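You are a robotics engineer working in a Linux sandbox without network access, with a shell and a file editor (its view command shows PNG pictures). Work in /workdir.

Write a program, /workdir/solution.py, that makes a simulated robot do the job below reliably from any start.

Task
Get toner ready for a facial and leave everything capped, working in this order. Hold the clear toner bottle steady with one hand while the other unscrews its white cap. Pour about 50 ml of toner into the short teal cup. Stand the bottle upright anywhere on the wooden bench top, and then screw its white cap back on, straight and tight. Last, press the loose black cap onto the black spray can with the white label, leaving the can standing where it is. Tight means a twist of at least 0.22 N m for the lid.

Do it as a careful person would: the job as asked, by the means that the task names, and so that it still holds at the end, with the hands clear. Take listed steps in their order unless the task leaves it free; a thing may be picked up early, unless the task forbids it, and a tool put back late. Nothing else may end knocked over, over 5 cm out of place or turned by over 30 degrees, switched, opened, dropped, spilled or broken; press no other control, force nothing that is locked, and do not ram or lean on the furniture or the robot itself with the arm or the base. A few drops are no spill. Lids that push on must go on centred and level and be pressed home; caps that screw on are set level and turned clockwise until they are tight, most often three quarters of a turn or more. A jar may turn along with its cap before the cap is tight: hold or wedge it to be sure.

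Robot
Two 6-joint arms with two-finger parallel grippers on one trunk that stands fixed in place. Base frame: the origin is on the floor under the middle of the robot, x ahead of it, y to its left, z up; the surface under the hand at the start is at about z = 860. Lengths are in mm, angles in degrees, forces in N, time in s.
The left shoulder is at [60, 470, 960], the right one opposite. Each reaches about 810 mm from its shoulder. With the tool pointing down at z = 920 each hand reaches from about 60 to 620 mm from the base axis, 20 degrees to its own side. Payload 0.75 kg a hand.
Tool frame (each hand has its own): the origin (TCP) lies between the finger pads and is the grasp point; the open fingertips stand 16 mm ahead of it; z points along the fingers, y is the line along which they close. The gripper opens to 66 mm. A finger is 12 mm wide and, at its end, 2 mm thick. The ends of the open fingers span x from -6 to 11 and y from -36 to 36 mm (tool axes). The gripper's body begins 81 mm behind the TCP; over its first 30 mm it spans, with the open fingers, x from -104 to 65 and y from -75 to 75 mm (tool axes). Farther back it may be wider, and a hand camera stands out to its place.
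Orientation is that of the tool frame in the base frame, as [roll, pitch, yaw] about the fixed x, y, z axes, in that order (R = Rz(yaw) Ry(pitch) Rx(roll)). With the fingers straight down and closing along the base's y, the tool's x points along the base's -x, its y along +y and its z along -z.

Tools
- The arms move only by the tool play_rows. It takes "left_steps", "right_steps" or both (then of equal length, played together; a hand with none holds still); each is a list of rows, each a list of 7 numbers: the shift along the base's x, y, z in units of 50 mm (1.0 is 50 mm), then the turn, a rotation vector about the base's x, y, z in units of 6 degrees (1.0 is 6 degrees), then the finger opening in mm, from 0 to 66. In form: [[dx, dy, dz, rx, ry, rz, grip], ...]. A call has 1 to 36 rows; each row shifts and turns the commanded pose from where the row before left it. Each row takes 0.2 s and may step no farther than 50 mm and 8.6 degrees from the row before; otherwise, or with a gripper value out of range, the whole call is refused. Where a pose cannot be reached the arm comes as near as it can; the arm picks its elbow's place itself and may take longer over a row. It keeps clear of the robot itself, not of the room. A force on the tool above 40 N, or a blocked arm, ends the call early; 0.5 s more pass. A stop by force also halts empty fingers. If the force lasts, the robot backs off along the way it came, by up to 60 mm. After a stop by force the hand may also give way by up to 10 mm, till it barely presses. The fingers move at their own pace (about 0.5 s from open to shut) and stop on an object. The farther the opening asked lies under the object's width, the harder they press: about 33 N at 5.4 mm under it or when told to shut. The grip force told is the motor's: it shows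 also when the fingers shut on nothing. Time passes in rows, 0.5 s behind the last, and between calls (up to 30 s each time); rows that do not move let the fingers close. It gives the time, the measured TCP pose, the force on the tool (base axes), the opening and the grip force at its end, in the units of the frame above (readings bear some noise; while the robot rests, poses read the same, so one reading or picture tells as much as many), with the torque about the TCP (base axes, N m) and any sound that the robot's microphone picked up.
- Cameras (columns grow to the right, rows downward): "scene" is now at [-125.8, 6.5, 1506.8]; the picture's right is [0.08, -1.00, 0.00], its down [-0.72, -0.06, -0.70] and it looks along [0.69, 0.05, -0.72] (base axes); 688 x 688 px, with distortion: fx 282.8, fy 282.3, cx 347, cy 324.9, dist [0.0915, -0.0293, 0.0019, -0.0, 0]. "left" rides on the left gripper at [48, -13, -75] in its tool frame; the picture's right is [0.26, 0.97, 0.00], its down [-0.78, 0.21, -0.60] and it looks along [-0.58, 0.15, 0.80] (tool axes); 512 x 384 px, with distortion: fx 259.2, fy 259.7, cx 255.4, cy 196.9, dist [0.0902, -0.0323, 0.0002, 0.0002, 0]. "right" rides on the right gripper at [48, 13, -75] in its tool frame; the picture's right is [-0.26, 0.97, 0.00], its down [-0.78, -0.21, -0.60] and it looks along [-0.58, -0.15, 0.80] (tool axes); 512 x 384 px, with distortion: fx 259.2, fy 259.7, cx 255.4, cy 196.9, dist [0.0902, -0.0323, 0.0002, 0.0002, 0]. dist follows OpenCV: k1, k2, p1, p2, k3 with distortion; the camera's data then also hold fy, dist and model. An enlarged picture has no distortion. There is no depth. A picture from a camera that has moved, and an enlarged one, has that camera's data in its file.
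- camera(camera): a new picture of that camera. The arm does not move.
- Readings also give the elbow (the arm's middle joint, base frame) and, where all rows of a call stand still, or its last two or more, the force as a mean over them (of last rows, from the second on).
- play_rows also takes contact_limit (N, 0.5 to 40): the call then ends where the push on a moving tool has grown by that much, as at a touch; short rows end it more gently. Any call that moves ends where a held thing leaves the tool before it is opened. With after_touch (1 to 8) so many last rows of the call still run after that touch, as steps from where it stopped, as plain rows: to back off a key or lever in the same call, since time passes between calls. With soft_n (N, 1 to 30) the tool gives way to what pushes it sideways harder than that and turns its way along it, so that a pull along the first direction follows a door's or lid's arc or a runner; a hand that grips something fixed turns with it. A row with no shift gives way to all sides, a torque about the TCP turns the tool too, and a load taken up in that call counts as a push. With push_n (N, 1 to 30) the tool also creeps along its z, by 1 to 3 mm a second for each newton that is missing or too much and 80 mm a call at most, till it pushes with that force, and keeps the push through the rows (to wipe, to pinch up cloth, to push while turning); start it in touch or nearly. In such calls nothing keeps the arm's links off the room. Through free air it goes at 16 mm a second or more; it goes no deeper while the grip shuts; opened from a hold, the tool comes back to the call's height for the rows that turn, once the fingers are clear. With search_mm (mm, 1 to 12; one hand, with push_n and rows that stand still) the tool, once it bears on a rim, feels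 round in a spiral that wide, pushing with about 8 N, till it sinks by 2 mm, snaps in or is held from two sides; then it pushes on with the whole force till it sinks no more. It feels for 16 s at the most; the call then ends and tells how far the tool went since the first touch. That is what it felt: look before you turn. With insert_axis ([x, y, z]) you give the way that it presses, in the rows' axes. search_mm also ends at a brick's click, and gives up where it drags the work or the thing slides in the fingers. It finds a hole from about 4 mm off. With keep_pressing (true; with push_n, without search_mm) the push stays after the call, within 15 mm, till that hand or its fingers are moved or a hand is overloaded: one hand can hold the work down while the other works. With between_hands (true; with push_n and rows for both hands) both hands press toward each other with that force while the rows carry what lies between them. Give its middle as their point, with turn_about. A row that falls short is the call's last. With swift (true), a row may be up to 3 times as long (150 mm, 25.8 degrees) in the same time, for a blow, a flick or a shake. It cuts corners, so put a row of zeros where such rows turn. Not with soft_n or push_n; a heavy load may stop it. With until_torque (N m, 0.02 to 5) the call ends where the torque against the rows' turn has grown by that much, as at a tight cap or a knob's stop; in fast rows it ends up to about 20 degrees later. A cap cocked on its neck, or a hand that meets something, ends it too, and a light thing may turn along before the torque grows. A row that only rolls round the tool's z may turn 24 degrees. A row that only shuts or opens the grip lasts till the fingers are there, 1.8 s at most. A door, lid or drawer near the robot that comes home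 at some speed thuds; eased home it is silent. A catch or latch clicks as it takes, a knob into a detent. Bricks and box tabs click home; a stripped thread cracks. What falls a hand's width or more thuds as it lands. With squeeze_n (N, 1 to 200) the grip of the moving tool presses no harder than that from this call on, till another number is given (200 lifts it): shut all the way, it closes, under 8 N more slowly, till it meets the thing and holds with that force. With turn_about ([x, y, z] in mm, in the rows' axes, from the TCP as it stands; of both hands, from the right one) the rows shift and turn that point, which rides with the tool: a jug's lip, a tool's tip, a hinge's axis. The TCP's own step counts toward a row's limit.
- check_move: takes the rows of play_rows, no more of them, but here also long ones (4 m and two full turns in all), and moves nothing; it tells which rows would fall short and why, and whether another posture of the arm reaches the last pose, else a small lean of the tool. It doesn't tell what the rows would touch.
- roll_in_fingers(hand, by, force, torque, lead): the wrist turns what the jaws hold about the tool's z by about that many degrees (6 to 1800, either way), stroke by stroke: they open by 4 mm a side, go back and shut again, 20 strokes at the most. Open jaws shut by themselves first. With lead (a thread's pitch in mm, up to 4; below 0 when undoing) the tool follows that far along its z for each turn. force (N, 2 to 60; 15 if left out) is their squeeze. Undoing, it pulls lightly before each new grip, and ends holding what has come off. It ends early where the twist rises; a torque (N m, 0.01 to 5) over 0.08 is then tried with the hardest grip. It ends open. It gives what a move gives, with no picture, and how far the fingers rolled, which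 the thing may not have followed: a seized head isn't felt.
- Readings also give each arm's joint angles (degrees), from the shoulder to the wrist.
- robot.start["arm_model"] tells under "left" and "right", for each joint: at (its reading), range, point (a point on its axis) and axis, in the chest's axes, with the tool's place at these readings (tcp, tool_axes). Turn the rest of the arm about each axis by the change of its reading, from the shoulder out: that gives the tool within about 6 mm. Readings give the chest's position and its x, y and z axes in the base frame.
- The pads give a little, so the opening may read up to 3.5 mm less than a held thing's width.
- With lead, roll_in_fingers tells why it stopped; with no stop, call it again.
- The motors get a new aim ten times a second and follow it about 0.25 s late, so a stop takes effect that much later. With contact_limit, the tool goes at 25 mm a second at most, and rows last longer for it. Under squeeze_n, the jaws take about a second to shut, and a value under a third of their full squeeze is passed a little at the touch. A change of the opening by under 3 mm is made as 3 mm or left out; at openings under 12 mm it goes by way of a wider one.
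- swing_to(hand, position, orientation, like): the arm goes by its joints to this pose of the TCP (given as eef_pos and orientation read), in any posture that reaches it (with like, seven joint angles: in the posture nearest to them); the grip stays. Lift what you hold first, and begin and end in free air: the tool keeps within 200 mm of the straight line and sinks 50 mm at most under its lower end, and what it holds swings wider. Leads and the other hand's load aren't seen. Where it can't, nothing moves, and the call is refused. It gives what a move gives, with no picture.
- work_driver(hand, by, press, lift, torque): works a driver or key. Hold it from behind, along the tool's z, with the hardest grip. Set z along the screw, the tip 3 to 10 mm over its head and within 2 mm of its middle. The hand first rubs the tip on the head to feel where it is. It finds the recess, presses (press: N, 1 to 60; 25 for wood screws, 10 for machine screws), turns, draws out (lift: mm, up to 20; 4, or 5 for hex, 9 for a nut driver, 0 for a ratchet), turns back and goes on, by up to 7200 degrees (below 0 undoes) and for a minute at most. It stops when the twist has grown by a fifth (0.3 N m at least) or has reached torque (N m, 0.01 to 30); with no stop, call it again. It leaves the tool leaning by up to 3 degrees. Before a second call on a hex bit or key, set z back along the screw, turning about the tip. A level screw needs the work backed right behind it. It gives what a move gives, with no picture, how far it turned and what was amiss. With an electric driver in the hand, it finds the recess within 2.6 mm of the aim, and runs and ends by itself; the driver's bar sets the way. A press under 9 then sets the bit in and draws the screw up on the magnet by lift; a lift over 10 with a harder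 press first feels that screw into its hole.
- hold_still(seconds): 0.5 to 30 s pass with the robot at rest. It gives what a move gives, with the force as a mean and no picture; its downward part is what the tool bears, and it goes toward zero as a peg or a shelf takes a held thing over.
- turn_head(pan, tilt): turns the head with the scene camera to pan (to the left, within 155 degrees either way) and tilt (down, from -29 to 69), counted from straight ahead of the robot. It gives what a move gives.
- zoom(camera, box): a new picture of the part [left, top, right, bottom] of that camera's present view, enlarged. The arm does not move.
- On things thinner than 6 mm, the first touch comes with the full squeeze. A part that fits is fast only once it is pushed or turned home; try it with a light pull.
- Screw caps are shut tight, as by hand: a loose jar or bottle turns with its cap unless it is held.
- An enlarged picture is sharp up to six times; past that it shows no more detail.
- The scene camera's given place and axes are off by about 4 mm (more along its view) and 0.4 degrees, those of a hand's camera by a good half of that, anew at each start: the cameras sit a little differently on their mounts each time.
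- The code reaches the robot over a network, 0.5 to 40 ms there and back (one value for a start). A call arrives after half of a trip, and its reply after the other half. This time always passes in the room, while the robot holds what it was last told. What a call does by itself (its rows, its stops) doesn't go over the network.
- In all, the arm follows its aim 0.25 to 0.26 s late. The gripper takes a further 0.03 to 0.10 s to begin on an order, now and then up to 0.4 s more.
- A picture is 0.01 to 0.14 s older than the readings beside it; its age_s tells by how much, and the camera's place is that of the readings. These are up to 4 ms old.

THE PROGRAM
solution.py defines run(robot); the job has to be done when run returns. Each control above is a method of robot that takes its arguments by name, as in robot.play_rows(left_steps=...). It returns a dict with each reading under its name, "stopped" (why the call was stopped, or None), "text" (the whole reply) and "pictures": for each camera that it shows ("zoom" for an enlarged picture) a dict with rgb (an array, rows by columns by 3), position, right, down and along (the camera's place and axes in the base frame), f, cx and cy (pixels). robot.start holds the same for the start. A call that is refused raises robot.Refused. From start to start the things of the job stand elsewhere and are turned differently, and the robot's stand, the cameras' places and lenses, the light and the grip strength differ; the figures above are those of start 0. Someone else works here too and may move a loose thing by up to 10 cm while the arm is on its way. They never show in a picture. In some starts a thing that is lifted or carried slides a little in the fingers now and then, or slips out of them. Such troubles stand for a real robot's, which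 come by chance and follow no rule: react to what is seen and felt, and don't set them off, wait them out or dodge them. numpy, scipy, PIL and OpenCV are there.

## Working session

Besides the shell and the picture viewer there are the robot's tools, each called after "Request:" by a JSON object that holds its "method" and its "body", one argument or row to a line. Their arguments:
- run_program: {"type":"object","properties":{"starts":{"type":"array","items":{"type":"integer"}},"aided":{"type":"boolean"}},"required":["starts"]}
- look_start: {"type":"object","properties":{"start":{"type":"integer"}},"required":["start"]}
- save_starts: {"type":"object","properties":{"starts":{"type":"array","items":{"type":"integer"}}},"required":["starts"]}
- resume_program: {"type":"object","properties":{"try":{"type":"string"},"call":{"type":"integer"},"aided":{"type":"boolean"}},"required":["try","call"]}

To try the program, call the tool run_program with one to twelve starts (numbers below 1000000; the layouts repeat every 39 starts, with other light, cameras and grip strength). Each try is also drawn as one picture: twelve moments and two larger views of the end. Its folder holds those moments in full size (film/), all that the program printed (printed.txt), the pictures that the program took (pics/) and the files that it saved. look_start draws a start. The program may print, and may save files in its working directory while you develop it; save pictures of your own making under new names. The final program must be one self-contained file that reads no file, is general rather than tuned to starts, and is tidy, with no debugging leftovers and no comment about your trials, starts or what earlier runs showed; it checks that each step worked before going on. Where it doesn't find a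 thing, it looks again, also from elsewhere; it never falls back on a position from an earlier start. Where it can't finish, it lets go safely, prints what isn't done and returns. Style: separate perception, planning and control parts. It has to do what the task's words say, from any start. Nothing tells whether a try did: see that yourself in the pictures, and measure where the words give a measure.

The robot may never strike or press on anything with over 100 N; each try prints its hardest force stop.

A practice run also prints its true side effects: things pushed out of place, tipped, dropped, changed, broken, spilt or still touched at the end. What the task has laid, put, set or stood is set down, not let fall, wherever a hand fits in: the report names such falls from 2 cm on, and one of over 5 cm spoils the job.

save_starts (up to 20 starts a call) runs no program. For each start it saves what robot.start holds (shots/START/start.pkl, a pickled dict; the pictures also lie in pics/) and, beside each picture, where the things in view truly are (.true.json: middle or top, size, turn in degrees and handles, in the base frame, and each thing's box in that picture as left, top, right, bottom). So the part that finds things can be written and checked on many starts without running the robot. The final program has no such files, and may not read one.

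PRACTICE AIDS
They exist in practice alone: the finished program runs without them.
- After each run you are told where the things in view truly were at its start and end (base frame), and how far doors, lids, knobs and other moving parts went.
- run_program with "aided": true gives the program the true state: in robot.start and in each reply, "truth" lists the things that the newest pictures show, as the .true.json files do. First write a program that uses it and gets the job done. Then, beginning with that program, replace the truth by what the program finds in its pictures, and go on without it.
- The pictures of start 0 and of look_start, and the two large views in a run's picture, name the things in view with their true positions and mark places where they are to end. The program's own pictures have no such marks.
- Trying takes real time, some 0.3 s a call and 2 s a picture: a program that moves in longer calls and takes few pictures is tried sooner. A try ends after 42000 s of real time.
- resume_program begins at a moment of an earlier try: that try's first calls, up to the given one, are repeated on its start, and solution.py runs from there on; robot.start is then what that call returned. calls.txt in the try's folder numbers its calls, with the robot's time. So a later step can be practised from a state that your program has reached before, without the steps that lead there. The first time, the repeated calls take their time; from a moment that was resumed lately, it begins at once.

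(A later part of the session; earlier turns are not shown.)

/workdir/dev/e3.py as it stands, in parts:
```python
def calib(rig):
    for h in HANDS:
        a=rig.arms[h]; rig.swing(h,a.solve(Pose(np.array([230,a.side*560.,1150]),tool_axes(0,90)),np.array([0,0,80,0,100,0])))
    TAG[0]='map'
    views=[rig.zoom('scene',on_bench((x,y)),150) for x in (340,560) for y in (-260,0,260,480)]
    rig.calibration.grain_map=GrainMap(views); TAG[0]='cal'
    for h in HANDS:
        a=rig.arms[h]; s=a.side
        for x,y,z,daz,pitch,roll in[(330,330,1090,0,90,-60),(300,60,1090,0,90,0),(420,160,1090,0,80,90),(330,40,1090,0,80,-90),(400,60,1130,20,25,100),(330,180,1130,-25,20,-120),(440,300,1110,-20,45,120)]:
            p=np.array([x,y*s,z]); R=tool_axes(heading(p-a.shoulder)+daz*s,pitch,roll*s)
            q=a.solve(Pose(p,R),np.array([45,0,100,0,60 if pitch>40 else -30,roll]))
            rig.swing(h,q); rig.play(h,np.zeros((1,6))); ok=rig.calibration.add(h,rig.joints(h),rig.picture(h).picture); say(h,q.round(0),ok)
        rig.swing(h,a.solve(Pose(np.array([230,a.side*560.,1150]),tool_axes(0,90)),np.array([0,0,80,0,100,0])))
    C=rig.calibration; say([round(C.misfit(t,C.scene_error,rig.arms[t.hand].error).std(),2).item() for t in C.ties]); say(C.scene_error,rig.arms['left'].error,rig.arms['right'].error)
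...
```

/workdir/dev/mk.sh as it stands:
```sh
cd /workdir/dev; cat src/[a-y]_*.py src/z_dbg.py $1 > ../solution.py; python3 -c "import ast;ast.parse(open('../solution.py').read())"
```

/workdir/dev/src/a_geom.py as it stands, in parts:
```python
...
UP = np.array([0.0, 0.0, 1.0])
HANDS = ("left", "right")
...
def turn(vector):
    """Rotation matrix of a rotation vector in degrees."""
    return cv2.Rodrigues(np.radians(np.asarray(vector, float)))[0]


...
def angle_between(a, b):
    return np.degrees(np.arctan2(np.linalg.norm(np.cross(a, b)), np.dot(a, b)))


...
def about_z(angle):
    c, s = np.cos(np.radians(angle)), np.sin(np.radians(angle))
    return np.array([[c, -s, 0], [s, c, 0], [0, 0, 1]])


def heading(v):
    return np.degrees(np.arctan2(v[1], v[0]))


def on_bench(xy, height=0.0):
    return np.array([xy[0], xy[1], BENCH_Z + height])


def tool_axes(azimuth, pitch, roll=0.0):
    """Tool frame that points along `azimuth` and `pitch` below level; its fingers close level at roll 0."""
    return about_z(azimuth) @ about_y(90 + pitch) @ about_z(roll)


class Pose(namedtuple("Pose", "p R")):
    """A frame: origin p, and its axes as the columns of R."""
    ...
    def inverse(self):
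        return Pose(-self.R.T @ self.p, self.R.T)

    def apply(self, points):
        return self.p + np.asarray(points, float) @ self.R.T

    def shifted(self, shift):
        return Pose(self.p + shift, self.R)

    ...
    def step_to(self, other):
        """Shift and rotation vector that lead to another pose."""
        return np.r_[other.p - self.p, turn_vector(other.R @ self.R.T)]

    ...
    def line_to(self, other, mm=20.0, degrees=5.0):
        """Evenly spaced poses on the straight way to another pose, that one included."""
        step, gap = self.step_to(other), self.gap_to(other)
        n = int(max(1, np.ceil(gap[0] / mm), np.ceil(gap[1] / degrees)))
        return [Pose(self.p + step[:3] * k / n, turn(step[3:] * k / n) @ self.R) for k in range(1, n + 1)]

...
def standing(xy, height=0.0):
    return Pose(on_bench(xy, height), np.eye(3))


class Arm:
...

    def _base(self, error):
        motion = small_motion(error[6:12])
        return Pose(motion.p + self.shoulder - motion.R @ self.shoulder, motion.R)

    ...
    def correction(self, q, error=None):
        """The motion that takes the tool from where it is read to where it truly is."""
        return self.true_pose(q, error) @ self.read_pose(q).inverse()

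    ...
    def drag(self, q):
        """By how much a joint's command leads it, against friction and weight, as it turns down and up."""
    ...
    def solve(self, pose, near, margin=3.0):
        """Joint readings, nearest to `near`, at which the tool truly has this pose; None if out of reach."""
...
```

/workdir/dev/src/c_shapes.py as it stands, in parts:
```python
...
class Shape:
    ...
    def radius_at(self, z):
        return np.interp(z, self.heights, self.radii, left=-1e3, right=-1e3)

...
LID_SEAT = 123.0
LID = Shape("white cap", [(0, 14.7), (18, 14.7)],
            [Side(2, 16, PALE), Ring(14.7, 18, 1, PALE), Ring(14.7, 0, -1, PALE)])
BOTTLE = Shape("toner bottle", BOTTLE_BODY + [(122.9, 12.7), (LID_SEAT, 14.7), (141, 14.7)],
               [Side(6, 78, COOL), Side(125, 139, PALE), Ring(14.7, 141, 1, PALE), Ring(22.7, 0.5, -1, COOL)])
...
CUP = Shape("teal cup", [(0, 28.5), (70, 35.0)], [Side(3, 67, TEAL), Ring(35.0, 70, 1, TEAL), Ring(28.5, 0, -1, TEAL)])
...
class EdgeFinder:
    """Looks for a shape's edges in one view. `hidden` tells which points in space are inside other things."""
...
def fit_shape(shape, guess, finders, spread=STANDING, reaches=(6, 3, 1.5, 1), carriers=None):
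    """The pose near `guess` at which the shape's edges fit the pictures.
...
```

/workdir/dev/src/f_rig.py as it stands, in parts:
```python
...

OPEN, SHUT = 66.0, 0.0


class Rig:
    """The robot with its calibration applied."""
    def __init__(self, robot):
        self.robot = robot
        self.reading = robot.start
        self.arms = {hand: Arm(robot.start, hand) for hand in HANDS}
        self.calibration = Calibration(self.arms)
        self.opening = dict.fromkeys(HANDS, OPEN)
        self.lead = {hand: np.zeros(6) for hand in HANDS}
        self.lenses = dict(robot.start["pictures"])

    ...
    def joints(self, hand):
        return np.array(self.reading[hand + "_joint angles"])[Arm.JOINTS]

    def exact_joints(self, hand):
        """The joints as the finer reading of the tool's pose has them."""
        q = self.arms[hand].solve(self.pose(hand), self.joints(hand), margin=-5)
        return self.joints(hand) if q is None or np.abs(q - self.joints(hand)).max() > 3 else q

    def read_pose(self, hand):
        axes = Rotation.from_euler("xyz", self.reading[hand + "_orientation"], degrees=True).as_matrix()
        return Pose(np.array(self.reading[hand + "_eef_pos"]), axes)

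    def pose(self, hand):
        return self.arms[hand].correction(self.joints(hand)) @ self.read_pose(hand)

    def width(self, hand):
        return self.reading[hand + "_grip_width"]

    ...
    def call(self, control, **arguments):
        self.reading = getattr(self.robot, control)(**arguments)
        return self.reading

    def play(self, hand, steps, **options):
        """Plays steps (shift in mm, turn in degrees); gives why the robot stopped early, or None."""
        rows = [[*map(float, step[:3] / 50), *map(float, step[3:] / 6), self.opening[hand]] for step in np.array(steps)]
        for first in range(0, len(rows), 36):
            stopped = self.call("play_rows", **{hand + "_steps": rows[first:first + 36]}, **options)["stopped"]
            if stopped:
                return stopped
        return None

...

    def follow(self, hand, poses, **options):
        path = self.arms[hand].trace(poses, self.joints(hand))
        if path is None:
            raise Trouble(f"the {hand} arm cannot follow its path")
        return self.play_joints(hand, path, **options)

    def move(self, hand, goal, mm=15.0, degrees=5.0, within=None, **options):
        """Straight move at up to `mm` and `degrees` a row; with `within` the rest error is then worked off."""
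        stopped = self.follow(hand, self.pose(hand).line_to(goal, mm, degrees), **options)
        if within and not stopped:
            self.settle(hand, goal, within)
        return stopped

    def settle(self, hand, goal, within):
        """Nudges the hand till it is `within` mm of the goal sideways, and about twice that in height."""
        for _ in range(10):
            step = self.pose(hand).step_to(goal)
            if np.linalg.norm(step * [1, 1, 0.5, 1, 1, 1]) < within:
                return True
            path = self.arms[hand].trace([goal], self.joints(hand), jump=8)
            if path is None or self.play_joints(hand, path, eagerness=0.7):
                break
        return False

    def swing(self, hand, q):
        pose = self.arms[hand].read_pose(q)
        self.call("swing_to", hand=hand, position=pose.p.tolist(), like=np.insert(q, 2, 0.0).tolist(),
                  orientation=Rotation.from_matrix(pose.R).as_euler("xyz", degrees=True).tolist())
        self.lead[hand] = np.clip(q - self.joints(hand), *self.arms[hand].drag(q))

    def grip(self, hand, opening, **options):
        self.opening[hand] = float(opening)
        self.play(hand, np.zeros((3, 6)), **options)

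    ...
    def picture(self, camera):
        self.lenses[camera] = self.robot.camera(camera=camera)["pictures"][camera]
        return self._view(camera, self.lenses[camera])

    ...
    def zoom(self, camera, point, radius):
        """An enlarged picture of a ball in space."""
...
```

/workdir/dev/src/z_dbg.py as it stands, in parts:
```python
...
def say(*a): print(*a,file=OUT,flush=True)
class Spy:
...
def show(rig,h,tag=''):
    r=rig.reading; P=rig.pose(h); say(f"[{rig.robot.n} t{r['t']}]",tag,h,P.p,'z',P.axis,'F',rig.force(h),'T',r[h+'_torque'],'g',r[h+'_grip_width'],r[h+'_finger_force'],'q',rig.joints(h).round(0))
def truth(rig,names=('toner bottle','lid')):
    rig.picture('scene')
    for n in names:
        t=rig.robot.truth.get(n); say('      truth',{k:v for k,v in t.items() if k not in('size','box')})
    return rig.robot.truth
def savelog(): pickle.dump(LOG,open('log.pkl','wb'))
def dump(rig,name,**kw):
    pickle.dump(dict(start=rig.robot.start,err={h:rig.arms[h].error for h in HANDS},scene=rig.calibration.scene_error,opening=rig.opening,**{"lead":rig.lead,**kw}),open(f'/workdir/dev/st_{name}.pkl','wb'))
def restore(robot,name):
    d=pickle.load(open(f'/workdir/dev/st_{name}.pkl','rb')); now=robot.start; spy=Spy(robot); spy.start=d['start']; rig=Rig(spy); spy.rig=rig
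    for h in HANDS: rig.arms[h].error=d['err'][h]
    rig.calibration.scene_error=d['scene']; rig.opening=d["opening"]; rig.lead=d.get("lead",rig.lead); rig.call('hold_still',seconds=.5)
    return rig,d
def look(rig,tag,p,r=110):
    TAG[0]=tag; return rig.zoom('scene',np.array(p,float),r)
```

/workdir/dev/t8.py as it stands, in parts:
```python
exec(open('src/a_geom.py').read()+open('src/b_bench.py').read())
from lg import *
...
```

```bash
cd /workdir/dev; python3 - <<'E'
s=open('src/f_rig.py').read()
s=s.replace('''        self.lead = {hand: np.zeros(6) for hand in HANDS}
''','''        self.command = {hand: self.read_pose(hand) for hand in HANDS}
''')
a=s.index('    def exact_joints'); b=s.index('    def read_pose')
s=s[:a]+s[b:]
a=s.index('    def width'); 
s=s[:a]+'''    def joints_at(self, hand, read_pose):
        """The joints that go with a pose near the present one; finer than their own readings."""
        near = self.joints(hand)
        q = self.arms[hand].solve(self.arms[hand].correction(near) @ read_pose, near, margin=-10)
        return near if q is None else q

'''+s[a:]
a=s.index('    def play(self'); b=s.index('    def follow')
s=s[:a]+'''    def play(self, hand, poses, **options):
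        """Commands poses (as the robot reads them), a row each; gives why it stopped early, or None."""
        for first in range(0, len(poses), 36):
            way = [self.command[hand], *poses[first:first + 36]]
            rows = [[*(a.step_to(b) / ROW_UNITS).tolist(), self.opening[hand]] for a, b in zip(way, way[1:])]
            stopped = self.call("play_rows", **{hand + "_steps": rows}, **options)["stopped"]
            self.command[hand] = self.read_pose(hand) if stopped else way[-1]
            if stopped:
                return stopped
        return None

    def play_joints(self, hand, path, nudge=False, **options):
        """Plays a path of joint readings, each command leading its joint by the drag that it will meet."""
        arm, start = self.arms[hand], self.joints_at(hand, self.read_pose(hand))
        lead, poses = arm.unread(self.command[hand], start) - start, [self.command[hand]]
        for before, q in zip([start, *path], path):
            low, high = arm.drag(q)
            if nudge:
                lead = np.clip(lead + 0.7 * (q - before), low - 0.6, high + 0.6)
            else:
                lead = np.clip(lead + 6 * (q - before), low, high)
            poses += poses[-1].line_to(arm.read_pose(q + lead), 45, 8)
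        return self.play(hand, poses[1:], **options)

    def roll(self, hand, angle, rise=0.0, rate=12.0, **options):
        """Turns the wrist alone, anticlockwise as seen from behind the hand, drawing back by `rise`."""
        count = int(np.ceil(abs(angle) / rate))
        parts = np.arange(1, count + 1) / count
        return self.play(hand, [self.command[hand] @ Pose(-rise * k * UP, about_z(-angle * k)) for k in parts], **options)

'''+s[b:]
s=s.replace("self.play_joints(hand, path, eagerness=0.7)","self.play_joints(hand, path, nudge=True)")
s=s.replace("        self.lead[hand] = np.clip(q - self.joints(hand), *self.arms[hand].drag(q))\n","        self.command[hand] = pose\n")
s=s.replace("self.play(hand, np.zeros((3, 6)), **options)","self.play(hand, [self.command[hand]] * 3, **options)")
s=s.replace("OPEN, SHUT = 66.0, 0.0\n","OPEN, SHUT = 66.0, 0.0\nROW_UNITS = np.repeat([50.0, 6.0], 3)\n")
a=s.index('    def joints_at'); b=s.index('    def width')
s=s[:a]+s[b:]
s=s.replace("self.arms[hand], self.joints_at(hand, self.read_pose(hand))","self.arms[hand], self.fine_joints(hand)")
s=s.replace("    def read_pose(self, hand):",'''    def fine_joints(self, hand):
        return self.arms[hand].unread(self.read_pose(hand), self.joints(hand))

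    def read_pose(self, hand):''')
open('src/f_rig.py','w').write(s)
s=open('src/a_geom.py').read()
s=s.replace('''    def _base(self, error):''','''    def unread(self, read_pose, near):
        """The joints, close to `near`, that are read as this pose."""
        return least_squares(lambda q: np.r_[self.read_pose(q).step_to(read_pose) * [1, 1, 1, 5, 5, 5], 0.1 * (q - near)],
                             near, max_nfev=4).x

    def _base(self, error):''')
open('src/a_geom.py','w').write(s)
s=open('src/z_dbg.py').read()
s=s.replace('**{"lead":rig.lead,**kw}','command={h:tuple(rig.command[h]) for h in HANDS},**kw').replace('rig.lead=d.get("lead",rig.lead);','rig.command={h:Pose(*d["command"][h]) for h in HANDS};')
open('src/z_dbg.py','w').write(s)
E
sed -i 's/rig.play(h,np.zeros((1,6)))/rig.play(h,[rig.command[h]])/' e3.py
sed -n '/^def calib/,/^def run/p' e3.py | sed '$d' >> src/z_dbg.py
cat > e10.py <<'E'
def run(robot):
    spy=Spy(robot); rig=Rig(spy); spy.rig=rig; L=rig.arms['left']; A=rig.arms['right']
    try:
        calib(rig); T=truth(rig); dump(rig,'cal0',T=T); say('calibrated at',spy.n)
        c=np.array(T['toner bottle']['centre']); v=look(rig,'bottle',c,80)
        f=fit_shape(BOTTLE,standing(c),[EdgeFinder(v)],reaches=(12,6,3,1.5,1)); say('bottle',f.pose.p,f.support); B=f.pose
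        c=np.array(T['mixing cup']['centre']); v2=look(rig,'cup',c,60)
        f=fit_shape(CUP,standing(c),[EdgeFinder(v2)],reaches=(12,6,3,1.5,1)); say('cup',f.pose.p,f.support); C=f.pose
        az=heading(B.p-L.shoulder); R=tool_axes(az,10); G=Pose(B.p+[0,0,66],R); out=about_z(az)[:,0]
        pre=G.shifted(-75*out+[0,0,10]); q=L.solve(pre.shifted([0,0,130]),np.array([45,0,100,0,-30,0])); say(q)
        rig.swing('left',q); rig.move('left',pre); show(rig,'left','pre'); say(pre.step_to(rig.pose('left')))
        rig.move('left',G,mm=8);  say(G.step_to(rig.pose('left'))); rig.settle('left',G,.8); show(rig,'left','at')
        rig.grip('left',SHUT); show(rig,'left','shut'); truth(rig)
        held=rig.pose('left').inverse()@B
        rig.move('left',rig.pose('left').shifted([0,0,30]),mm=8); show(rig,'left','lift')
        W=Pose(on_bench((330,-70)),about_z(heading(on_bench((330,-70))-L.shoulder)-az))
        rig.move('left',W.shifted([0,0,30])@held.inverse()); show(rig,'left','over')
        rig.move('left',W.shifted([0,0,-2])@held.inverse(),mm=4); show(rig,'left','down'); truth(rig)
        B=rig.pose('left')@held; v=look(rig,'b',B.p+[0,0,75],80)
        f=fit_shape(LID,B@Pose(np.array([0,0,LID_SEAT]),np.eye(3)),[EdgeFinder(v)],spread=(10,10,1,1,1)); say('lid',f.pose.p,f.pose.axis,f.support)
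        top=f.pose.apply([0,0,18]); az=heading(top-A.shoulder); R=tool_axes(az,90,-90); G=Pose(top-[0,0,1],R)
        q=A.solve(G.shifted([0,0,90]),np.array([45,0,100,0,60,0])); say(q); rig.swing('right',q)
        rig.move('right',G.shifted([0,0,40])); show(rig,'right','above'); TAG[0]='above'; rz=rig.zoom('right',top,30)
        f=fit_shape(LID,f.pose,[EdgeFinder(x) for x in (rz,v)],spread=(10,10,1,1,1)); say('lid',f.pose.p,f.pose.axis,f.support)
        top=f.pose.apply([0,0,18]); G=Pose(top-[0,0,1],R)
        rig.grip('right',44); rig.move('right',G,mm=6); say(G.step_to(rig.pose('right'))); rig.settle('right',G,.8); show(rig,'right','at')
        dump(rig,'oncap0',T=T,held=tuple(held),C=tuple(C),W=tuple(W)); say('oncap at',rig.robot.n)
        for k in range(3):
            if k: rig.grip('right',40); rig.roll('right',-160,rate=22); show(rig,'right','back')
            rig.grip('right',SHUT); show(rig,'right','shut')
            for j in range(4):
                rig.roll('right',40,rise=.45); show(rig,'right','  turn')
            show(rig,'left')
            TAG[0]=f'k{k}'; rig.picture('right'); rig.zoom('left',top-[0,0,15],35); look(rig,f'k{k}',top,50); truth(rig)
        P=rig.pose('right'); say(rig.move('right',P.shifted([0,0,25]),mm=3)); show(rig,'right','lifted'); show(rig,'left'); TAG[0]='lifted';rig.picture('right'); rig.zoom('left',top-[0,0,5],45); look(rig,f'lifted',top,50); truth(rig)
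        dump(rig,'off0',T=T,held=tuple(held),C=tuple(C),W=tuple(W)); say('off at',rig.robot.n)
    finally: savelog()
E
sh mk.sh e10.py
```

```text
(no output)
```

Request:
{"method": "run_program", "body": {
  "starts": [0],
  "aided": true
}}

```text
start 0: the program crashed; ended at 140 s after 123 calls; force stops 0; side effects: toner bottle is still touched; toner bottle/cap is still touched; picture: runs/014_start0/film.png
truly, at the start (base frame, mm): toner bottle middle [351.0, 89.0, 929.0], turned -66.0 degrees; mixing cup middle [410.0, 291.0, 895.0], turned -123.0 degrees; care bench top top [660.0, 70.0, 860.0], turned -90.0 degrees; deodorant can middle [512.0, -11.0, 921.0], turned 147.0 degrees; lid middle [351.0, 89.0, 992.0], turned -66.0 degrees; deodorant can cap middle [380.0, -200.0, 884.0], turned -90.0 degrees; measuring jug middle [596.0, 123.0, 920.0], turned -80.0 degrees; rinsing beaker middle [610.0, -20.0, 910.0], turned -90.0 degrees; battery middle [650.0, 169.0, 885.0], turned -90.0 degrees; battery middle [650.0, 201.0, 885.0], turned -90.0 degrees; wax spatula middle [600.0, -165.0, 861.0], turned -94.0 degrees; battery middle [650.0, 233.0, 885.0], turned -90.0 degrees; battery middle [650.0, 265.0, 885.0], turned -90.0 degrees
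truly, at the end (base frame, mm): toner bottle middle [320.0, -72.0, 929.0], turned -78.0 degrees; mixing cup middle [410.0, 291.0, 895.0], turned -123.0 degrees; deodorant can middle [512.0, -11.0, 921.0], turned 147.0 degrees; lid middle [320.0, -71.0, 998.0], turned -39.0 degrees; deodorant can cap middle [380.0, -200.0, 884.0], turned -90.0 degrees; rinsing beaker middle [610.0, -20.0, 910.0], turned -90.0 degrees; wax spatula middle [600.0, -165.0, 861.0], turned -94.0 degrees; measuring jug middle [596.0, 123.0, 920.0], turned -80.0 degrees; blush brush middle [639.0, -245.0, 874.0], turned -85.0 degrees; wax pot middle [692.0, -56.0, 898.0], turned -110.0 degrees; powder brush middle [640.0, -326.0, 874.0], turned -85.0 degrees; battery middle [650.0, 169.0, 885.0], turned -90.0 degrees
truly, parts that move: battery tester switch turns from -7 (shut) to 7 (open) degrees: -7 at the start, -7 to -7 on the way, -7 at the end; battery tester bay spring contact slides from 0 (shut) to 3 (open) mm: -0 at the start, -0 to -0 on the way, -0 at the end; right bench top drawer slides from 0 (shut) to 343 (open) mm: 0 at the start, 0 to 0 on the way, 0 at the end; wax warmer dial turns from 0 (shut) to 180 (open) degrees: 0 at the start, 0 to 0 on the way, 0 at the end
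Traceback (most recent call last):
  File "solution.py", line 846, in run
    P=rig.pose('right'); say(rig.move('right',P.shifted([0,0,25]),mm=3)); show(rig,'right','lifted'); show(rig,'left'); TAG[0]='lifted';rig.picture('right'); rig.zoom('left',top-[0,0,5],45); look(rig,f'lifted',top,50); truth(rig)
                             ~~~~~~~~^^^^^^^^^^^^^^^^^^^^^^^^^^^^^^^^^^
  File "solution.py", line 702, in move
    stopped = self.follow(hand, self.pose(hand).line_to(goal, mm, degrees), **options)
  File "solution.py", line 697, in follow
    raise Trouble(f"the {hand} arm cannot follow its path")
<run_path>.Trouble: the right arm cannot follow its path
```

```bash
cd /workdir/dev; tail -n +15 ../runs/014*/dbg.txt; python3 lg.py 14 | cut -c 450-; tail -1 ../runs/014*/calls.txt
```

```text
[0.36, 0.22, 0.23, 0.33, 0.38, 0.27, 0.31, 0.23, 0.38, 0.32, 0.31, 0.32, 0.28, 0.14]
[-0.06 -7.17  4.3   0.06  0.17  0.13] [-1.51 -0.6  -0.46  4.13 -0.5   2.17  0.48  1.87 -0.84 -0.26  0.65  0.11  0.39  0.93  2.94 -0.12 -0.01 -0.03] [ 1.29 -0.16 -0.17 -3.25 -2.94  4.63 -0.48 -0.86  0.24 -0.21  0.41  0.09  1.69  1.1   4.13 -0.16 -0.15 -0.08]
      truth {'name': 'toner bottle', 'centre': [351.0, 89.0, 929.0], 'yaw': -66.0, 'tilt': 0, 'foot_top_z': [860.0, 998.0]}
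      truth {'name': 'lid', 'centre': [351.0, 89.0, 992.0], 'yaw': -66.0, 'tilt': 0, 'foot_top_z': [983.0, 1001.0]}
calibrated at 55
bottle [357.49  89.07 860.  ] 0.9916526698671265
cup [415.4  291.51 860.  ] 0.9853041414076906
[ 54.49 -18.25 141.76  -1.62 -22.16  -5.  ]
[59 t81.5] pre left [313.27 147.27 937.53] z [ 0.61 -0.77 -0.17] F [-0.7 -2.3  8.5] T [0.3, 0.2, 0.07] g 66.0 0.0 q [ 54.   8. 150.  -3. -57.  -3.]
[ 1.93 -0.91  1.53 -0.09 -0.11  0.18]
[ 0.6  -1.42  0.91 -0.6  -0.28  0.02]
[70 t91.5] at left [357.8   88.88 925.13] z [ 0.61 -0.78 -0.17] F [ 1.7 -2.4  6.6] T [0.41, 0.19, -0.04] g 66.0 0.1 q [ 54.  18. 135.  -4. -52.  -3.]
[71 t92.8] shut left [358.07  89.37 925.42] z [ 0.61 -0.78 -0.17] F [ 0.84 -3.85  5.58] T [0.26, 0.24, 0.09] g 47.5 33.5 q [ 54.  18. 135.  -4. -52.  -3.]
      truth {'name': 'toner bottle', 'centre': [350.0, 89.0, 929.0], 'yaw': -66.0, 'tilt': 0, 'foot_top_z': [860.0, 998.0]}
      truth {'name': 'lid', 'centre': [349.0, 89.0, 993.0], 'yaw': -66.0, 'tilt': 0, 'foot_top_z': [983.0, 1002.0]}
[73 t94.2] lift left [357.64  88.53 951.7 ] z [ 0.6  -0.78 -0.18] F [ -0.2   0.5 -13.9] T [-0.29, -0.21, -0.02] g 47.5 33.3 q [ 54.  13. 134.  -4. -46.  -3.]
[74 t96.9] over left [331.18 -69.1  953.51] z [ 0.44 -0.88 -0.17] F [-5.9 13.7  2.8] T [-0.35, -0.12, 0.06] g 47.5 33.0 q [ 65.  28. 107.  -4. -34.  -3.]
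[75 t99.0] down left [330.04 -70.17 925.67] z [ 0.44 -0.88 -0.17] F [-1.8  5.   6.3] T [0.45, 0.26, 0.06] g 47.5 33.0 q [ 65.  32. 107.  -4. -38.  -3.]
      truth {'name': 'toner bottle', 'centre': [321.0, -70.0, 929.0], 'yaw': -78.0, 'tilt': 1, 'foot_top_z': [860.0, 998.0]}
      truth {'name': 'lid', 'centre': [320.0, -70.0, 993.0], 'yaw': -78.0, 'tilt': 1, 'foot_top_z': [983.0, 1002.0]}
lid [328.56 -70.14 983.2 ] [-0. -0.  1.] 0.9993855774122785
[ 54.85  29.08  41.94   3.   111.85 -94.55]
[79 t102.7] above right [ 327.57  -70.6  1041.36] z [-0. -0. -1.] F [14.4 19.5  7.4] T [-0.2, 0.21, 0.04] g 66.0 0.1 q [ 55.  26.  57.   3. 100. -94.]
lid [328.22 -70.78 983.26] [-0.01 -0.    1.  ] 0.811572165556357
[-1.15 -0.61  0.68  0.01 -0.04  0.04]
[92 t113.6] at right [ 327.75  -71.07 1001.3 ] z [ 0.  0. -1.] F [ 9.2 14.9  4. ] T [-0.04, 0.11, -0.03] g 43.9 0.2 q [ 55.  25.  66.   3.  92. -94.]
oncap at 92
[93 t115.0] shut right [ 327.47  -71.56 1000.82] z [ 0.  0. -1.] F [4.12 6.9  0.56] T [0.22, -0.25, -0.06] g 28.4 33.4 q [ 55.  25.  66.   3.  92. -94.]
[94 t116.3]   turn right [ 327.61  -72.06 1001.35] z [ 0.  0. -1.] F [-2.3 -2.5 -2. ] T [0.38, -0.03, -0.07] g 28.4 32.8 q [  55.   25.   66.    3.   92. -134.]
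[95 t117.6]   turn right [ 327.98  -72.68 1001.77] z [ 0. -0. -1.] F [ 2.5  2.8 -0.4] T [0.36, 0.03, -0.06] g 28.4 32.9 q [  55.   25.   66.    3.   92. -174.]
   ! 96 play_rows None ['right hand out of reach, approached as far as the arm can: row 1 (row 1: joint 6 at its end (1 is at the shoulder); short by 2.0 mm and 9.0 degrees)']
[96 t118.3]   turn right [ 327.61  -72.75 1001.84] z [ 0. -0. -1.] F [ 0.  -2.3  0. ] T [0.28, 0.11, -0.07] g 28.4 32.9 q [  55.   25.   66.    3.   92. -175.]
   ! 97 play_rows None ['right hand out of reach, approached as far as the arm can: row 1 (row 1: joint 6 at its end (1 is at the shoulder); short by 1.0 mm and 10.0 degrees)']
[97 t119.1]   turn right [ 327.58  -72.76 1001.89] z [ 0. -0. -1.] F [-2.5 -6.3 -2.5] T [0.37, -0.02, -0.09] g 28.4 32.7 q [  55.   25.   66.    3.   92. -175.]
[97 t119.1]  left [329.74 -71.18 925.36] z [ 0.44 -0.88 -0.16] F [-1.   1.8  5.8] T [0.31, 0.1, 0.07] g 47.5 32.9 q [ 65.  32. 107.  -4. -38.  -3.]
      truth {'name': 'toner bottle', 'centre': [321.0, -71.0, 929.0], 'yaw': -78.0, 'tilt': 0, 'foot_top_z': [860.0, 998.0]}
      truth {'name': 'lid', 'centre': [320.0, -71.0, 994.0], 'yaw': 3.0, 'tilt': 0, 'foot_top_z': [984.0, 1003.0]}
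[103 t122.7] back right [ 325.44  -70.97 1004.6 ] z [-0.  0. -1.] F [5.5 8.7 2.7] T [-0.26, 0.2, 0.03] g 40.3 0.0 q [ 55.  25.  66.   3.  92. -16.]
[104 t124.0] shut right [ 327.73  -72.39 1004.77] z [ 0.  0. -1.] F [5.12 5.28 0.97] T [0.1, 0.02, 0.07] g 28.4 32.5 q [ 55.  24.  66.   3.  92. -16.]
[105 t125.3]   turn right [ 327.61  -72.6  1005.26] z [ 0.  0. -1.] F [-0.7 -1.6  0.2] T [0.22, -0.16, -0.1] g 28.4 33.2 q [ 55.  24.  66.   3.  92. -55.]
[106 t126.6]   turn right [ 326.91  -73.   1005.75] z [ 0. -0. -1.] F [ -9.5 -15.1  -6.3] T [0.25, -0.25, -0.1] g 28.4 33.1 q [ 55.  24.  66.   3.  93. -95.]
[107 t128.0]   turn right [ 327.22  -72.76 1006.13] z [ 0. -0. -1.] F [-4.3 -6.2 -0.9] T [-0.06, 0.18, -0.02] g 28.4 33.2 q [  55.   24.   66.    3.   93. -135.]
[108 t129.3]   turn right [ 327.32  -72.84 1006.33] z [ 0.01 -0.   -1.  ] F [1.6 2.7 0.5] T [-0.38, -0.09, -0.06] g 28.4 33.4 q [  55.   24.   66.    3.   93. -175.]
[108 t129.3]  left [328.46 -71.79 925.7 ] z [ 0.43 -0.89 -0.16] F [-1.4  0.5  4.6] T [0.21, 0.01, 0.05] g 47.5 33.0 q [ 65.  33. 107.  -4. -38.  -3.]
      truth {'name': 'toner bottle', 'centre': [319.0, -72.0, 929.0], 'yaw': -78.0, 'tilt': 0, 'foot_top_z': [860.0, 998.0]}
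      truth {'name': 'lid', 'centre': [319.0, -72.0, 995.0], 'yaw': 162.0, 'tilt': 0, 'foot_top_z': [986.0, 1004.0]}
[114 t132.9] back right [ 324.87  -70.56 1007.03] z [-0.  0. -1.] F [3.2 5.9 2.4] T [0.03, 0.12, -0.02] g 40.3 0.1 q [ 55.  24.  66.   3.  93. -16.]
[115 t134.2] shut right [ 327.69  -71.98 1007.07] z [ 0.    0.01 -1.  ] F [ 8.71 10.48  6.43] T [-0.31, 0.12, 0.04] g 28.4 32.9 q [ 55.  24.  66.   3.  92. -16.]
[116 t135.5]   turn right [ 326.29  -72.19 1007.52] z [-0.  0. -1.] F [ 1.1  0.5 -0.5] T [-0.01, -0.02, -0.02] g 28.4 32.3 q [ 55.  24.  66.   3.  93. -55.]
[117 t136.9]   turn right [ 326.16  -72.08 1008.71] z [ 0.  0. -1.] F [-1.2 -3.7 -0.7] T [0.06, 0.08, -0.03] g 28.4 33.0 q [ 55.  24.  65.   3.  93. -95.]
[118 t138.2]   turn right [ 326.67  -72.06 1009.9 ] z [ 0. -0. -1.] F [ -7.3 -11.6  -7.3] T [0.23, -0.28, -0.05] g 28.4 32.7 q [  55.   24.   65.    3.   93. -135.]
[119 t139.5]   turn right [ 327.35  -72.03 1009.95] z [ 0.01  0.   -1.  ] F [ 1.  -0.6 -0.5] T [-0.05, 0.07, -0.06] g 28.4 33.2 q [  55.   24.   65.    3.   93. -175.]
[119 t139.5]  left [329.31 -71.65 925.23] z [ 0.44 -0.89 -0.16] F [-1.3  2.4  4.7] T [0.06, 0.17, 0.12] g 47.5 33.4 q [ 65.  33. 107.  -4. -38.  -2.]
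      truth {'name': 'toner bottle', 'centre': [320.0, -72.0, 929.0], 'yaw': -78.0, 'tilt': 0, 'foot_top_z': [860.0, 998.0]}
      truth {'name': 'lid', 'centre': [320.0, -71.0, 998.0], 'yaw': -39.0, 'tilt': 1, 'foot_top_z': [989.0, 1007.0]}
cene:76:cup 27:scene_zoom:77:b 28:right_zoom:80:above 29:right:98:k0 30:left_zoom:99:k0 31:scene_zoom:100:k0 32:scene:101:k0 33:right:109:k1 34:left_zoom:110:k1 35:scene_zoom:111:k1 36:scene:112:k1 37:right:120:k2 38:left_zoom:121:k2 39:scene_zoom:122:k2 40:scene:123:k2
123 139.6 s camera
```

```bash
cd /workdir/dev; sed -i 's/\[1, 1, 0.5, 1, 1, 1\]/[1, 1, 0.4, 0.5, 0.5, 0.5]/' src/f_rig.py
cat > e11.py <<'E'
def boxpts(b,s=12):
    g=np.meshgrid(*[np.linspace(b[2*i],b[2*i+1],2+int((b[2*i+1]-b[2*i])/s)) for i in range(3)]); return np.stack(g,-1).reshape(-1,3)
HULL=np.concatenate([boxpts(b) for b in [(-28,28,-76,76,-98,-72),(-38,32,-27,27,-140,-75),(-112,-35,-25,25,-140,-95),(30,65,-25,25,-92,-70),(-35,35,-35,35,-220,-140),(-30,30,-55,55,-72,-45),(-15,15,-40,40,-45,-10),(-6,11,-30,30,-10,16)]])
aa=np.radians(np.arange(0,360,15)); BP=np.concatenate([np.c_[BOTTLE.radius_at(z)*np.cos(aa),BOTTLE.radius_at(z)*np.sin(aa),0*aa+z] for z in np.arange(0,138,5.)])
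def pour_pose(C,az,held,th,side=1):
    u=about_z(az)[:,0]; tip=side*np.cross(u,UP); R0=about_z(az-heading(held.inverse().axis))
    R=turn(side*th*u)@R0; lip=R0.T@(11*tip)+[0,0,138]
    for hgt in np.arange(88,260,1.):
        B=Pose(C.p-8*tip+[0,0,hgt]-R@lip,R); P=B@held.inverse(); pts=np.r_[B.apply(BP),P.apply(HULL)]
        floor=np.where(np.linalg.norm((pts-C.p)[:,:2],axis=1)<43,70,0)+860
        if (pts[:,2]-floor).min()>10: return P,hgt
def run(robot):
    rig,d=restore(robot,'oncap0'); T=d['T']; L=rig.arms['left']; A=rig.arms['right']; held=Pose(*d['held']); C=Pose(*d['C']); W=Pose(*d['W'])
    try:
        top=rig.pose('right').p
        rig.roll('right',-170,rate=22)
        for k in range(3):
            if k: rig.grip('right',40); rig.roll('right',-150,rate=22)
            rig.grip('right',SHUT); show(rig,'right','shut'); rig.roll('right',150,rise=1.0); show(rig,'right','  turn'); truth(rig)
        P=rig.pose('right'); say(rig.move('right',P.shifted([0,0,25]),mm=3)); show(rig,'right','lifted'); show(rig,'left'); TAG[0]='lifted';rig.picture('right'); rig.zoom('left',top-[0,0,5],45); look(rig,f'lifted',top,50); truth(rig)
        rig.move('right',P.shifted([0,0,60])); rig.move('right',P.shifted([-20,-200,80]),mm=25); TAG[0]='away'; rig.picture('right'); rig.zoom('left',top-[0,0,15],35); look(rig,'open',top-[0,0,20],45); look(rig,'open',top-[0,0,60],80)
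        dump(rig,'off0',T=T,held=tuple(held),C=tuple(C),W=tuple(W)); say('off at',rig.robot.n)
        az=heading(C.p-L.shoulder)-5
        rig.move('left',rig.pose('left').shifted([0,0,110]),mm=12); P,hgt=pour_pose(C,az,held,0); say(hgt); rig.move('left',P.shifted([0,0,10]),mm=20)
        rig.follow('left',[pour_pose(C,az,held,th)[0] for th in range(4,57,4)]); show(rig,'left','56')
        dump(rig,'tilt0',T=T,held=tuple(held),C=tuple(C),W=tuple(W)); say('tilt at',rig.robot.n)
        for th in range(58,92,3):
            P,hgt=pour_pose(C,az,held,th); rig.move('left',P,degrees=1); rig.call('hold_still',seconds=2); show(rig,'left',f'{th} h{hgt} {angle_between((rig.pose("left")@held).axis,UP):.1f}')
            look(rig,f'{th}',C.p+[0,30,70],85); rig.picture('left'); truth(rig,('toner bottle','mixing cup'))
    finally: savelog()
E
sh mk.sh e11.py
```

```text
(no output)
```

Request:
{"method": "resume_program", "body": {
  "try": "014_start0",
  "call": 92,
  "aided": true
}}

```text
start 0: the program ran to its end; ended at 200 s after 89 calls; force stops 0; side effects: toner bottle tipped; toner bottle is still touched; toner bottle/cap is still touched; picture: runs/015_start0/film.png
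truly, at the start (base frame, mm): toner bottle middle [351.0, 89.0, 929.0], turned -66.0 degrees; mixing cup middle [410.0, 291.0, 895.0], turned -123.0 degrees; care bench top top [660.0, 70.0, 860.0], turned -90.0 degrees; deodorant can middle [512.0, -11.0, 921.0], turned 147.0 degrees; lid middle [351.0, 89.0, 992.0], turned -66.0 degrees; deodorant can cap middle [380.0, -200.0, 884.0], turned -90.0 degrees; measuring jug middle [596.0, 123.0, 920.0], turned -80.0 degrees; rinsing beaker middle [610.0, -20.0, 910.0], turned -90.0 degrees; battery middle [650.0, 169.0, 885.0], turned -90.0 degrees; battery middle [650.0, 201.0, 885.0], turned -90.0 degrees; wax spatula middle [600.0, -165.0, 861.0], turned -94.0 degrees; battery middle [650.0, 233.0, 885.0], turned -90.0 degrees; battery middle [650.0, 265.0, 885.0], turned -90.0 degrees
truly, at the end (base frame, mm): toner bottle middle [450.0, 356.0, 961.0], turned -31.0 degrees; mixing cup middle [410.0, 291.0, 895.0], turned -123.0 degrees; deodorant can middle [512.0, -11.0, 921.0], turned 147.0 degrees; lid middle [296.0, -275.0, 1077.0], turned 10.0 degrees; battery tester switch middle [662.0, 332.0, 884.0], turned to -7.0 degrees (shut -7.0, open 7.0); deodorant can cap middle [380.0, -200.0, 884.0], turned -90.0 degrees; battery tester bay spring contact middle [670.0, 374.0, 887.0], slid to -0.0 (shut 0.0, open 3.0); battery middle [650.0, 265.0, 885.0], turned -90.0 degrees; battery middle [650.0, 233.0, 885.0], turned -90.0 degrees; battery tester middle [690.0, 350.0, 876.0], turned -90.0 degrees; battery middle [650.0, 201.0, 885.0], turned -90.0 degrees; comb middle [582.0, 590.0, 862.0], turned -95.0 degrees; battery middle [650.0, 169.0, 885.0], turned -90.0 degrees; measuring jug middle [596.0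, 123.0, 920.0], turned -80.0 degrees; toothbrush middle [670.0, 582.0, 868.0], turned -87.0 degrees; toothbrush middle [730.0, 592.0, 868.0], turned -87.0 degrees
truly, parts that move: battery tester switch turns from -7 (shut) to 7 (open) degrees: -7 at the start, -7 to -7 on the way, -7 at the end; right bench top drawer slides from 0 (shut) to 343 (open) mm: 0 at the start, 0 to 0 on the way, 0 at the end; wax warmer dial turns from 0 (shut) to 180 (open) degrees: 0 at the start, 0 to 0 on the way, 0 at the end; battery tester bay spring contact slides from 0 (shut) to 3 (open) mm: -0 at the start, -0 to -0 on the way, -0 at the end
```

```bash
cd /workdir/dev; cat ../runs/015*/dbg.txt; python3 lg.py 15; tail -1 ../runs/015*/calls.txt
```

```text
[3 t118.1] shut right [ 327.66  -73.01 1001.69] z [-0. -0. -1.] F [-4.78 -6.87 -4.42] T [0.35, -0.05, -0.01] g 28.1 33.0 q [55. 25. 66.  3. 92. 75.]
[4 t121.2]   turn right [ 328.81  -73.59 1003.47] z [ 0. -0. -1.] F [-8.2 -9.6 -7. ] T [0.53, -0.52, -0.07] g 28.1 32.9 q [ 55.  25.  66.   3.  92. -74.]
      truth {'name': 'toner bottle', 'centre': [319.0, -72.0, 929.0], 'yaw': -78.0, 'tilt': 1, 'foot_top_z': [860.0, 999.0]}
      truth {'name': 'lid', 'centre': [320.0, -72.0, 994.0], 'yaw': 71.0, 'tilt': 1, 'foot_top_z': [985.0, 1004.0]}
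[8 t125.7] shut right [ 327.95  -73.6  1004.23] z [ 0. -0. -1.] F [ 7.48 10.6   3.5 ] T [-0.15, 0.28, 0.06] g 28.4 32.7 q [55. 24. 66.  3. 92. 75.]
[9 t128.8]   turn right [ 327.23  -73.29 1005.65] z [-0. -0. -1.] F [-4.8 -5.1 -5.9] T [0.24, -0.26, 0.0] g 28.4 33.4 q [ 55.  24.  66.   3.  92. -74.]
      truth {'name': 'toner bottle', 'centre': [319.0, -72.0, 929.0], 'yaw': -78.0, 'tilt': 0, 'foot_top_z': [860.0, 998.0]}
      truth {'name': 'lid', 'centre': [319.0, -73.0, 996.0], 'yaw': -139.0, 'tilt': 0, 'foot_top_z': [987.0, 1005.0]}
[13 t133.5] shut right [ 327.64  -73.33 1007.23] z [-0.  0. -1.] F [-2.26 -2.39 -1.74] T [0.02, -0.14, 0.07] g 28.4 32.9 q [55. 24. 66.  3. 93. 75.]
[14 t136.7]   turn right [ 328.11  -73.   1007.69] z [ 0.  0. -1.] F [-3.9 -5.  -0.2] T [0.14, 0.05, -0.04] g 28.4 32.9 q [ 55.  24.  66.   3.  93. -74.]
      truth {'name': 'toner bottle', 'centre': [319.0, -72.0, 929.0], 'yaw': -78.0, 'tilt': 0, 'foot_top_z': [860.0, 998.0]}
      truth {'name': 'lid', 'centre': [320.0, -73.0, 996.0], 'yaw': 10.0, 'tilt': 0, 'foot_top_z': [987.0, 1005.0]}
None
[16 t139.0] lifted right [ 328.38  -73.89 1034.49] z [ 0.  0. -1.] F [-12.  -18.7  -9.7] T [0.34, -0.1, 0.05] g 28.4 32.7 q [ 55.  25.  60.   3.  98. -74.]
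[16 t139.0]  left [328.55 -72.01 925.41] z [ 0.43 -0.89 -0.16] F [-0.8  0.6  4.5] T [0.03, 0.09, 0.03] g 47.5 32.8 q [ 65.  33. 107.  -4. -38.  -2.]
      truth {'name': 'toner bottle', 'centre': [319.0, -72.0, 929.0], 'yaw': -78.0, 'tilt': 0, 'foot_top_z': [860.0, 998.0]}
      truth {'name': 'lid', 'centre': [320.0, -73.0, 1023.0], 'yaw': 10.0, 'tilt': 0, 'foot_top_z': [1014.0, 1032.0]}
off at 26
218.0
[29 t153.5] 56 left [454.76 355.34 966.77] z [ 0.91 -0.39 -0.09] F [-3.5 -0.2 -5.6] T [0.18, 0.35, -0.04] g 47.5 33.1 q [ 12.   4. 150. -19. -59. -52.]
tilt at 29
[31 t157.0] 58 h136.0 57.8 left [456.7  356.11 967.64] z [ 0.91 -0.39 -0.09] F [ -1.14  -0.63 -14.17] T [-0.27, -0.25, 0.04] g 47.5 32.4 q [ 12.   4. 150. -20. -58. -54.]
      truth {'name': 'toner bottle', 'centre': [449.0, 352.0, 970.0], 'yaw': -39.0, 'tilt': 58, 'foot_top_z': [907.0, 1032.0]}
      truth {'name': 'mixing cup', 'centre': [410.0, 291.0, 895.0], 'yaw': -123.0, 'tilt': 0, 'foot_top_z': [860.0, 930.0]}
[36 t160.9] 61 h135.0 60.9 left [456.   358.89 968.15] z [ 0.92 -0.39 -0.09] F [ 11.37  -1.54 -10.86] T [0.14, 0.37, 0.11] g 47.5 33.2 q [ 11.   4. 150. -19. -58. -57.]
      truth {'name': 'toner bottle', 'centre': [448.0, 355.0, 970.0], 'yaw': -38.0, 'tilt': 61, 'foot_top_z': [910.0, 1030.0]}
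      truth {'name': 'mixing cup', 'centre': [410.0, 291.0, 895.0], 'yaw': -123.0, 'tilt': 0, 'foot_top_z': [860.0, 930.0]}
[41 t164.9] 64 h111.0 63.7 left [455.72 357.82 950.02] z [ 0.92 -0.39 -0.08] F [1.95 0.98 7.47] T [0.2, 0.33, -0.02] g 47.5 32.9 q [ 12.   9. 150. -18. -64. -61.]
      truth {'name': 'toner bottle', 'centre': [447.0, 354.0, 951.0], 'yaw': -38.0, 'tilt': 64, 'foot_top_z': [893.0, 1009.0]}
      truth {'name': 'mixing cup', 'centre': [410.0, 291.0, 895.0], 'yaw': -123.0, 'tilt': 0, 'foot_top_z': [860.0, 930.0]}
[46 t168.8] 67 h109.0 67.0 left [457.91 358.3  952.06] z [ 0.92 -0.38 -0.06] F [-8.2  -0.13  7.31] T [0.09, 0.36, 0.17] g 47.5 33.0 q [ 11.  10. 150. -18. -66. -65.]
      truth {'name': 'toner bottle', 'centre': [450.0, 354.0, 953.0], 'yaw': -37.0, 'tilt': 67, 'foot_top_z': [898.0, 1008.0]}
      truth {'name': 'mixing cup', 'centre': [410.0, 291.0, 895.0], 'yaw': -123.0, 'tilt': 0, 'foot_top_z': [860.0, 930.0]}
[51 t172.6] 70 h103.0 69.7 left [457.98 360.31 949.31] z [ 0.92 -0.38 -0.06] F [ 2.56 -0.37  7.5 ] T [0.14, 0.35, -0.07] g 47.5 32.8 q [ 11.  11. 150. -18. -67. -68.]
      truth {'name': 'toner bottle', 'centre': [450.0, 356.0, 950.0], 'yaw': -37.0, 'tilt': 70, 'foot_top_z': [898.0, 1003.0]}
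      truth {'name': 'mixing cup', 'centre': [410.0, 291.0, 895.0], 'yaw': -123.0, 'tilt': 0, 'foot_top_z': [860.0, 930.0]}
[56 t176.6] 73 h101.0 72.9 left [457.19 359.08 950.3 ] z [ 0.92 -0.38 -0.05] F [ 0.34 -2.06  6.59] T [0.13, 0.36, 0.08] g 47.5 32.9 q [ 11.  11. 150. -18. -67. -71.]
      truth {'name': 'toner bottle', 'centre': [449.0, 355.0, 951.0], 'yaw': -36.0, 'tilt': 73, 'foot_top_z': [901.0, 1000.0]}
      truth {'name': 'mixing cup', 'centre': [410.0, 291.0, 895.0], 'yaw': -123.0, 'tilt': 0, 'foot_top_z': [860.0, 930.0]}
[61 t180.6] 76 h100.0 75.9 left [458.2  360.14 954.09] z [ 0.93 -0.37 -0.04] F [  2.24  -1.86 -10.29] T [0.01, 0.23, 0.1] g 47.5 33.3 q [ 12.  10. 150. -17. -68. -74.]
      truth {'name': 'toner bottle', 'centre': [450.0, 356.0, 955.0], 'yaw': -35.0, 'tilt': 76, 'foot_top_z': [909.0, 1001.0]}
      truth {'name': 'mixing cup', 'centre': [410.0, 291.0, 895.0], 'yaw': -123.0, 'tilt': 0, 'foot_top_z': [860.0, 930.0]}
[66 t184.7] 79 h94.0 78.9 left [458.7  360.19 949.92] z [ 0.93 -0.37 -0.03] F [-3.91  1.93  0.61] T [-0.21, -0.27, -0.1] g 47.5 33.3 q [ 12.  12. 150. -16. -69. -78.]
      truth {'name': 'toner bottle', 'centre': [450.0, 355.0, 950.0], 'yaw': -34.0, 'tilt': 79, 'foot_top_z': [907.0, 993.0]}
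      truth {'name': 'mixing cup', 'centre': [410.0, 291.0, 895.0], 'yaw': -123.0, 'tilt': 0, 'foot_top_z': [860.0, 930.0]}
[71 t188.7] 82 h93.0 81.8 left [458.49 360.92 950.44] z [ 0.93 -0.37 -0.03] F [  8.95  -3.28 -13.51] T [0.02, 0.21, 0.08] g 47.5 33.2 q [ 12.  12. 150. -17. -69. -80.]
      truth {'name': 'toner bottle', 'centre': [450.0, 356.0, 951.0], 'yaw': -34.0, 'tilt': 82, 'foot_top_z': [911.0, 991.0]}
      truth {'name': 'mixing cup', 'centre': [410.0, 291.0, 895.0], 'yaw': -123.0, 'tilt': 0, 'foot_top_z': [860.0, 930.0]}
[76 t192.6] 85 h91.0 85.1 left [457.78 360.75 953.99] z [ 0.93 -0.37 -0.02] F [  8.59  -0.74 -14.05] T [0.01, 0.08, -0.07] g 47.5 33.3 q [ 12.  12. 150. -17. -70. -84.]
      truth {'name': 'toner bottle', 'centre': [450.0, 356.0, 954.0], 'yaw': -33.0, 'tilt': 85, 'foot_top_z': [918.0, 990.0]}
      truth {'name': 'mixing cup', 'centre': [410.0, 291.0, 895.0], 'yaw': -123.0, 'tilt': 0, 'foot_top_z': [860.0, 930.0]}
[81 t196.4] 88 h89.0 88.1 left [458.39 360.39 958.98] z [ 0.93 -0.37 -0.  ] F [  1.35   0.19 -13.94] T [-0.01, -0.04, -0.03] g 47.5 32.4 q [ 12.  11. 150. -16. -70. -86.]
      truth {'name': 'toner bottle', 'centre': [450.0, 356.0, 959.0], 'yaw': -32.0, 'tilt': 88, 'foot_top_z': [926.0, 991.0]}
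      truth {'name': 'mixing cup', 'centre': [410.0, 291.0, 895.0], 'yaw': -123.0, 'tilt': 0, 'foot_top_z': [860.0, 930.0]}
[86 t200.1] 91 h88.0 91.3 left [457.78 360.19 961.3 ] z [ 0.93 -0.37  0.01] F [ 7.11 -1.48 -9.75] T [0.12, 0.31, 0.02] g 47.5 32.1 q [ 12.  11. 150. -16. -71. -90.]
      truth {'name': 'toner bottle', 'centre': [450.0, 356.0, 961.0], 'yaw': -31.0, 'tilt': 91, 'foot_top_z': [929.0, 992.0]}
      truth {'name': 'mixing cup', 'centre': [410.0, 291.0, 895.0], 'yaw': -123.0, 'tilt': 0, 'foot_top_z': [860.0, 930.0]}
0:scene:5: 1:scene:10: 2:scene:15: 3:right:17:lifted 4:left_zoom:18:lifted 5:scene_zoom:19:lifted 6:scene:20:lifted 7:right:23:away 8:left_zoom:24:away 9:scene_zoom:25:open 10:scene_zoom:26:open 11:scene_zoom:32:58 12:left:33:58 13:scene:34:58 14:scene_zoom:37:61 15:left:38:61 16:scene:39:61 17:scene_zoom:42:64 18:left:43:64 19:scene:44:64 20:scene_zoom:47:67 21:left:48:67 22:scene:49:67 23:scene_zoom:52:70 24:left:53:70 25:scene:54:70 26:scene_zoom:57:73 27:left:58:73 28:scene:59:73 29:scene_zoom:62:76 30:left:63:76 31:scene:64:76 32:scene_zoom:67:79 33:left:68:79 34:scene:69:79 35:scene_zoom:72:82 36:left:73:82 37:scene:74:82 38:scene_zoom:77:85 39:left:78:85 40:scene:79:85 41:scene_zoom:82:88 42:left:83:88 43:scene:84:88 44:scene_zoom:87:91 45:left:88:91 46:scene:89:91
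181 200.2 s camera
```

```bash
cd /workdir/dev; python3 lg.py 15 4 400 11 17 23 26 29 32 35 38 41 44 9 10; cp v.png v1.png; python3 lg.py 15 3 512 3 4 5 7 8 12 30 36 45
```

```text
(no output)
```

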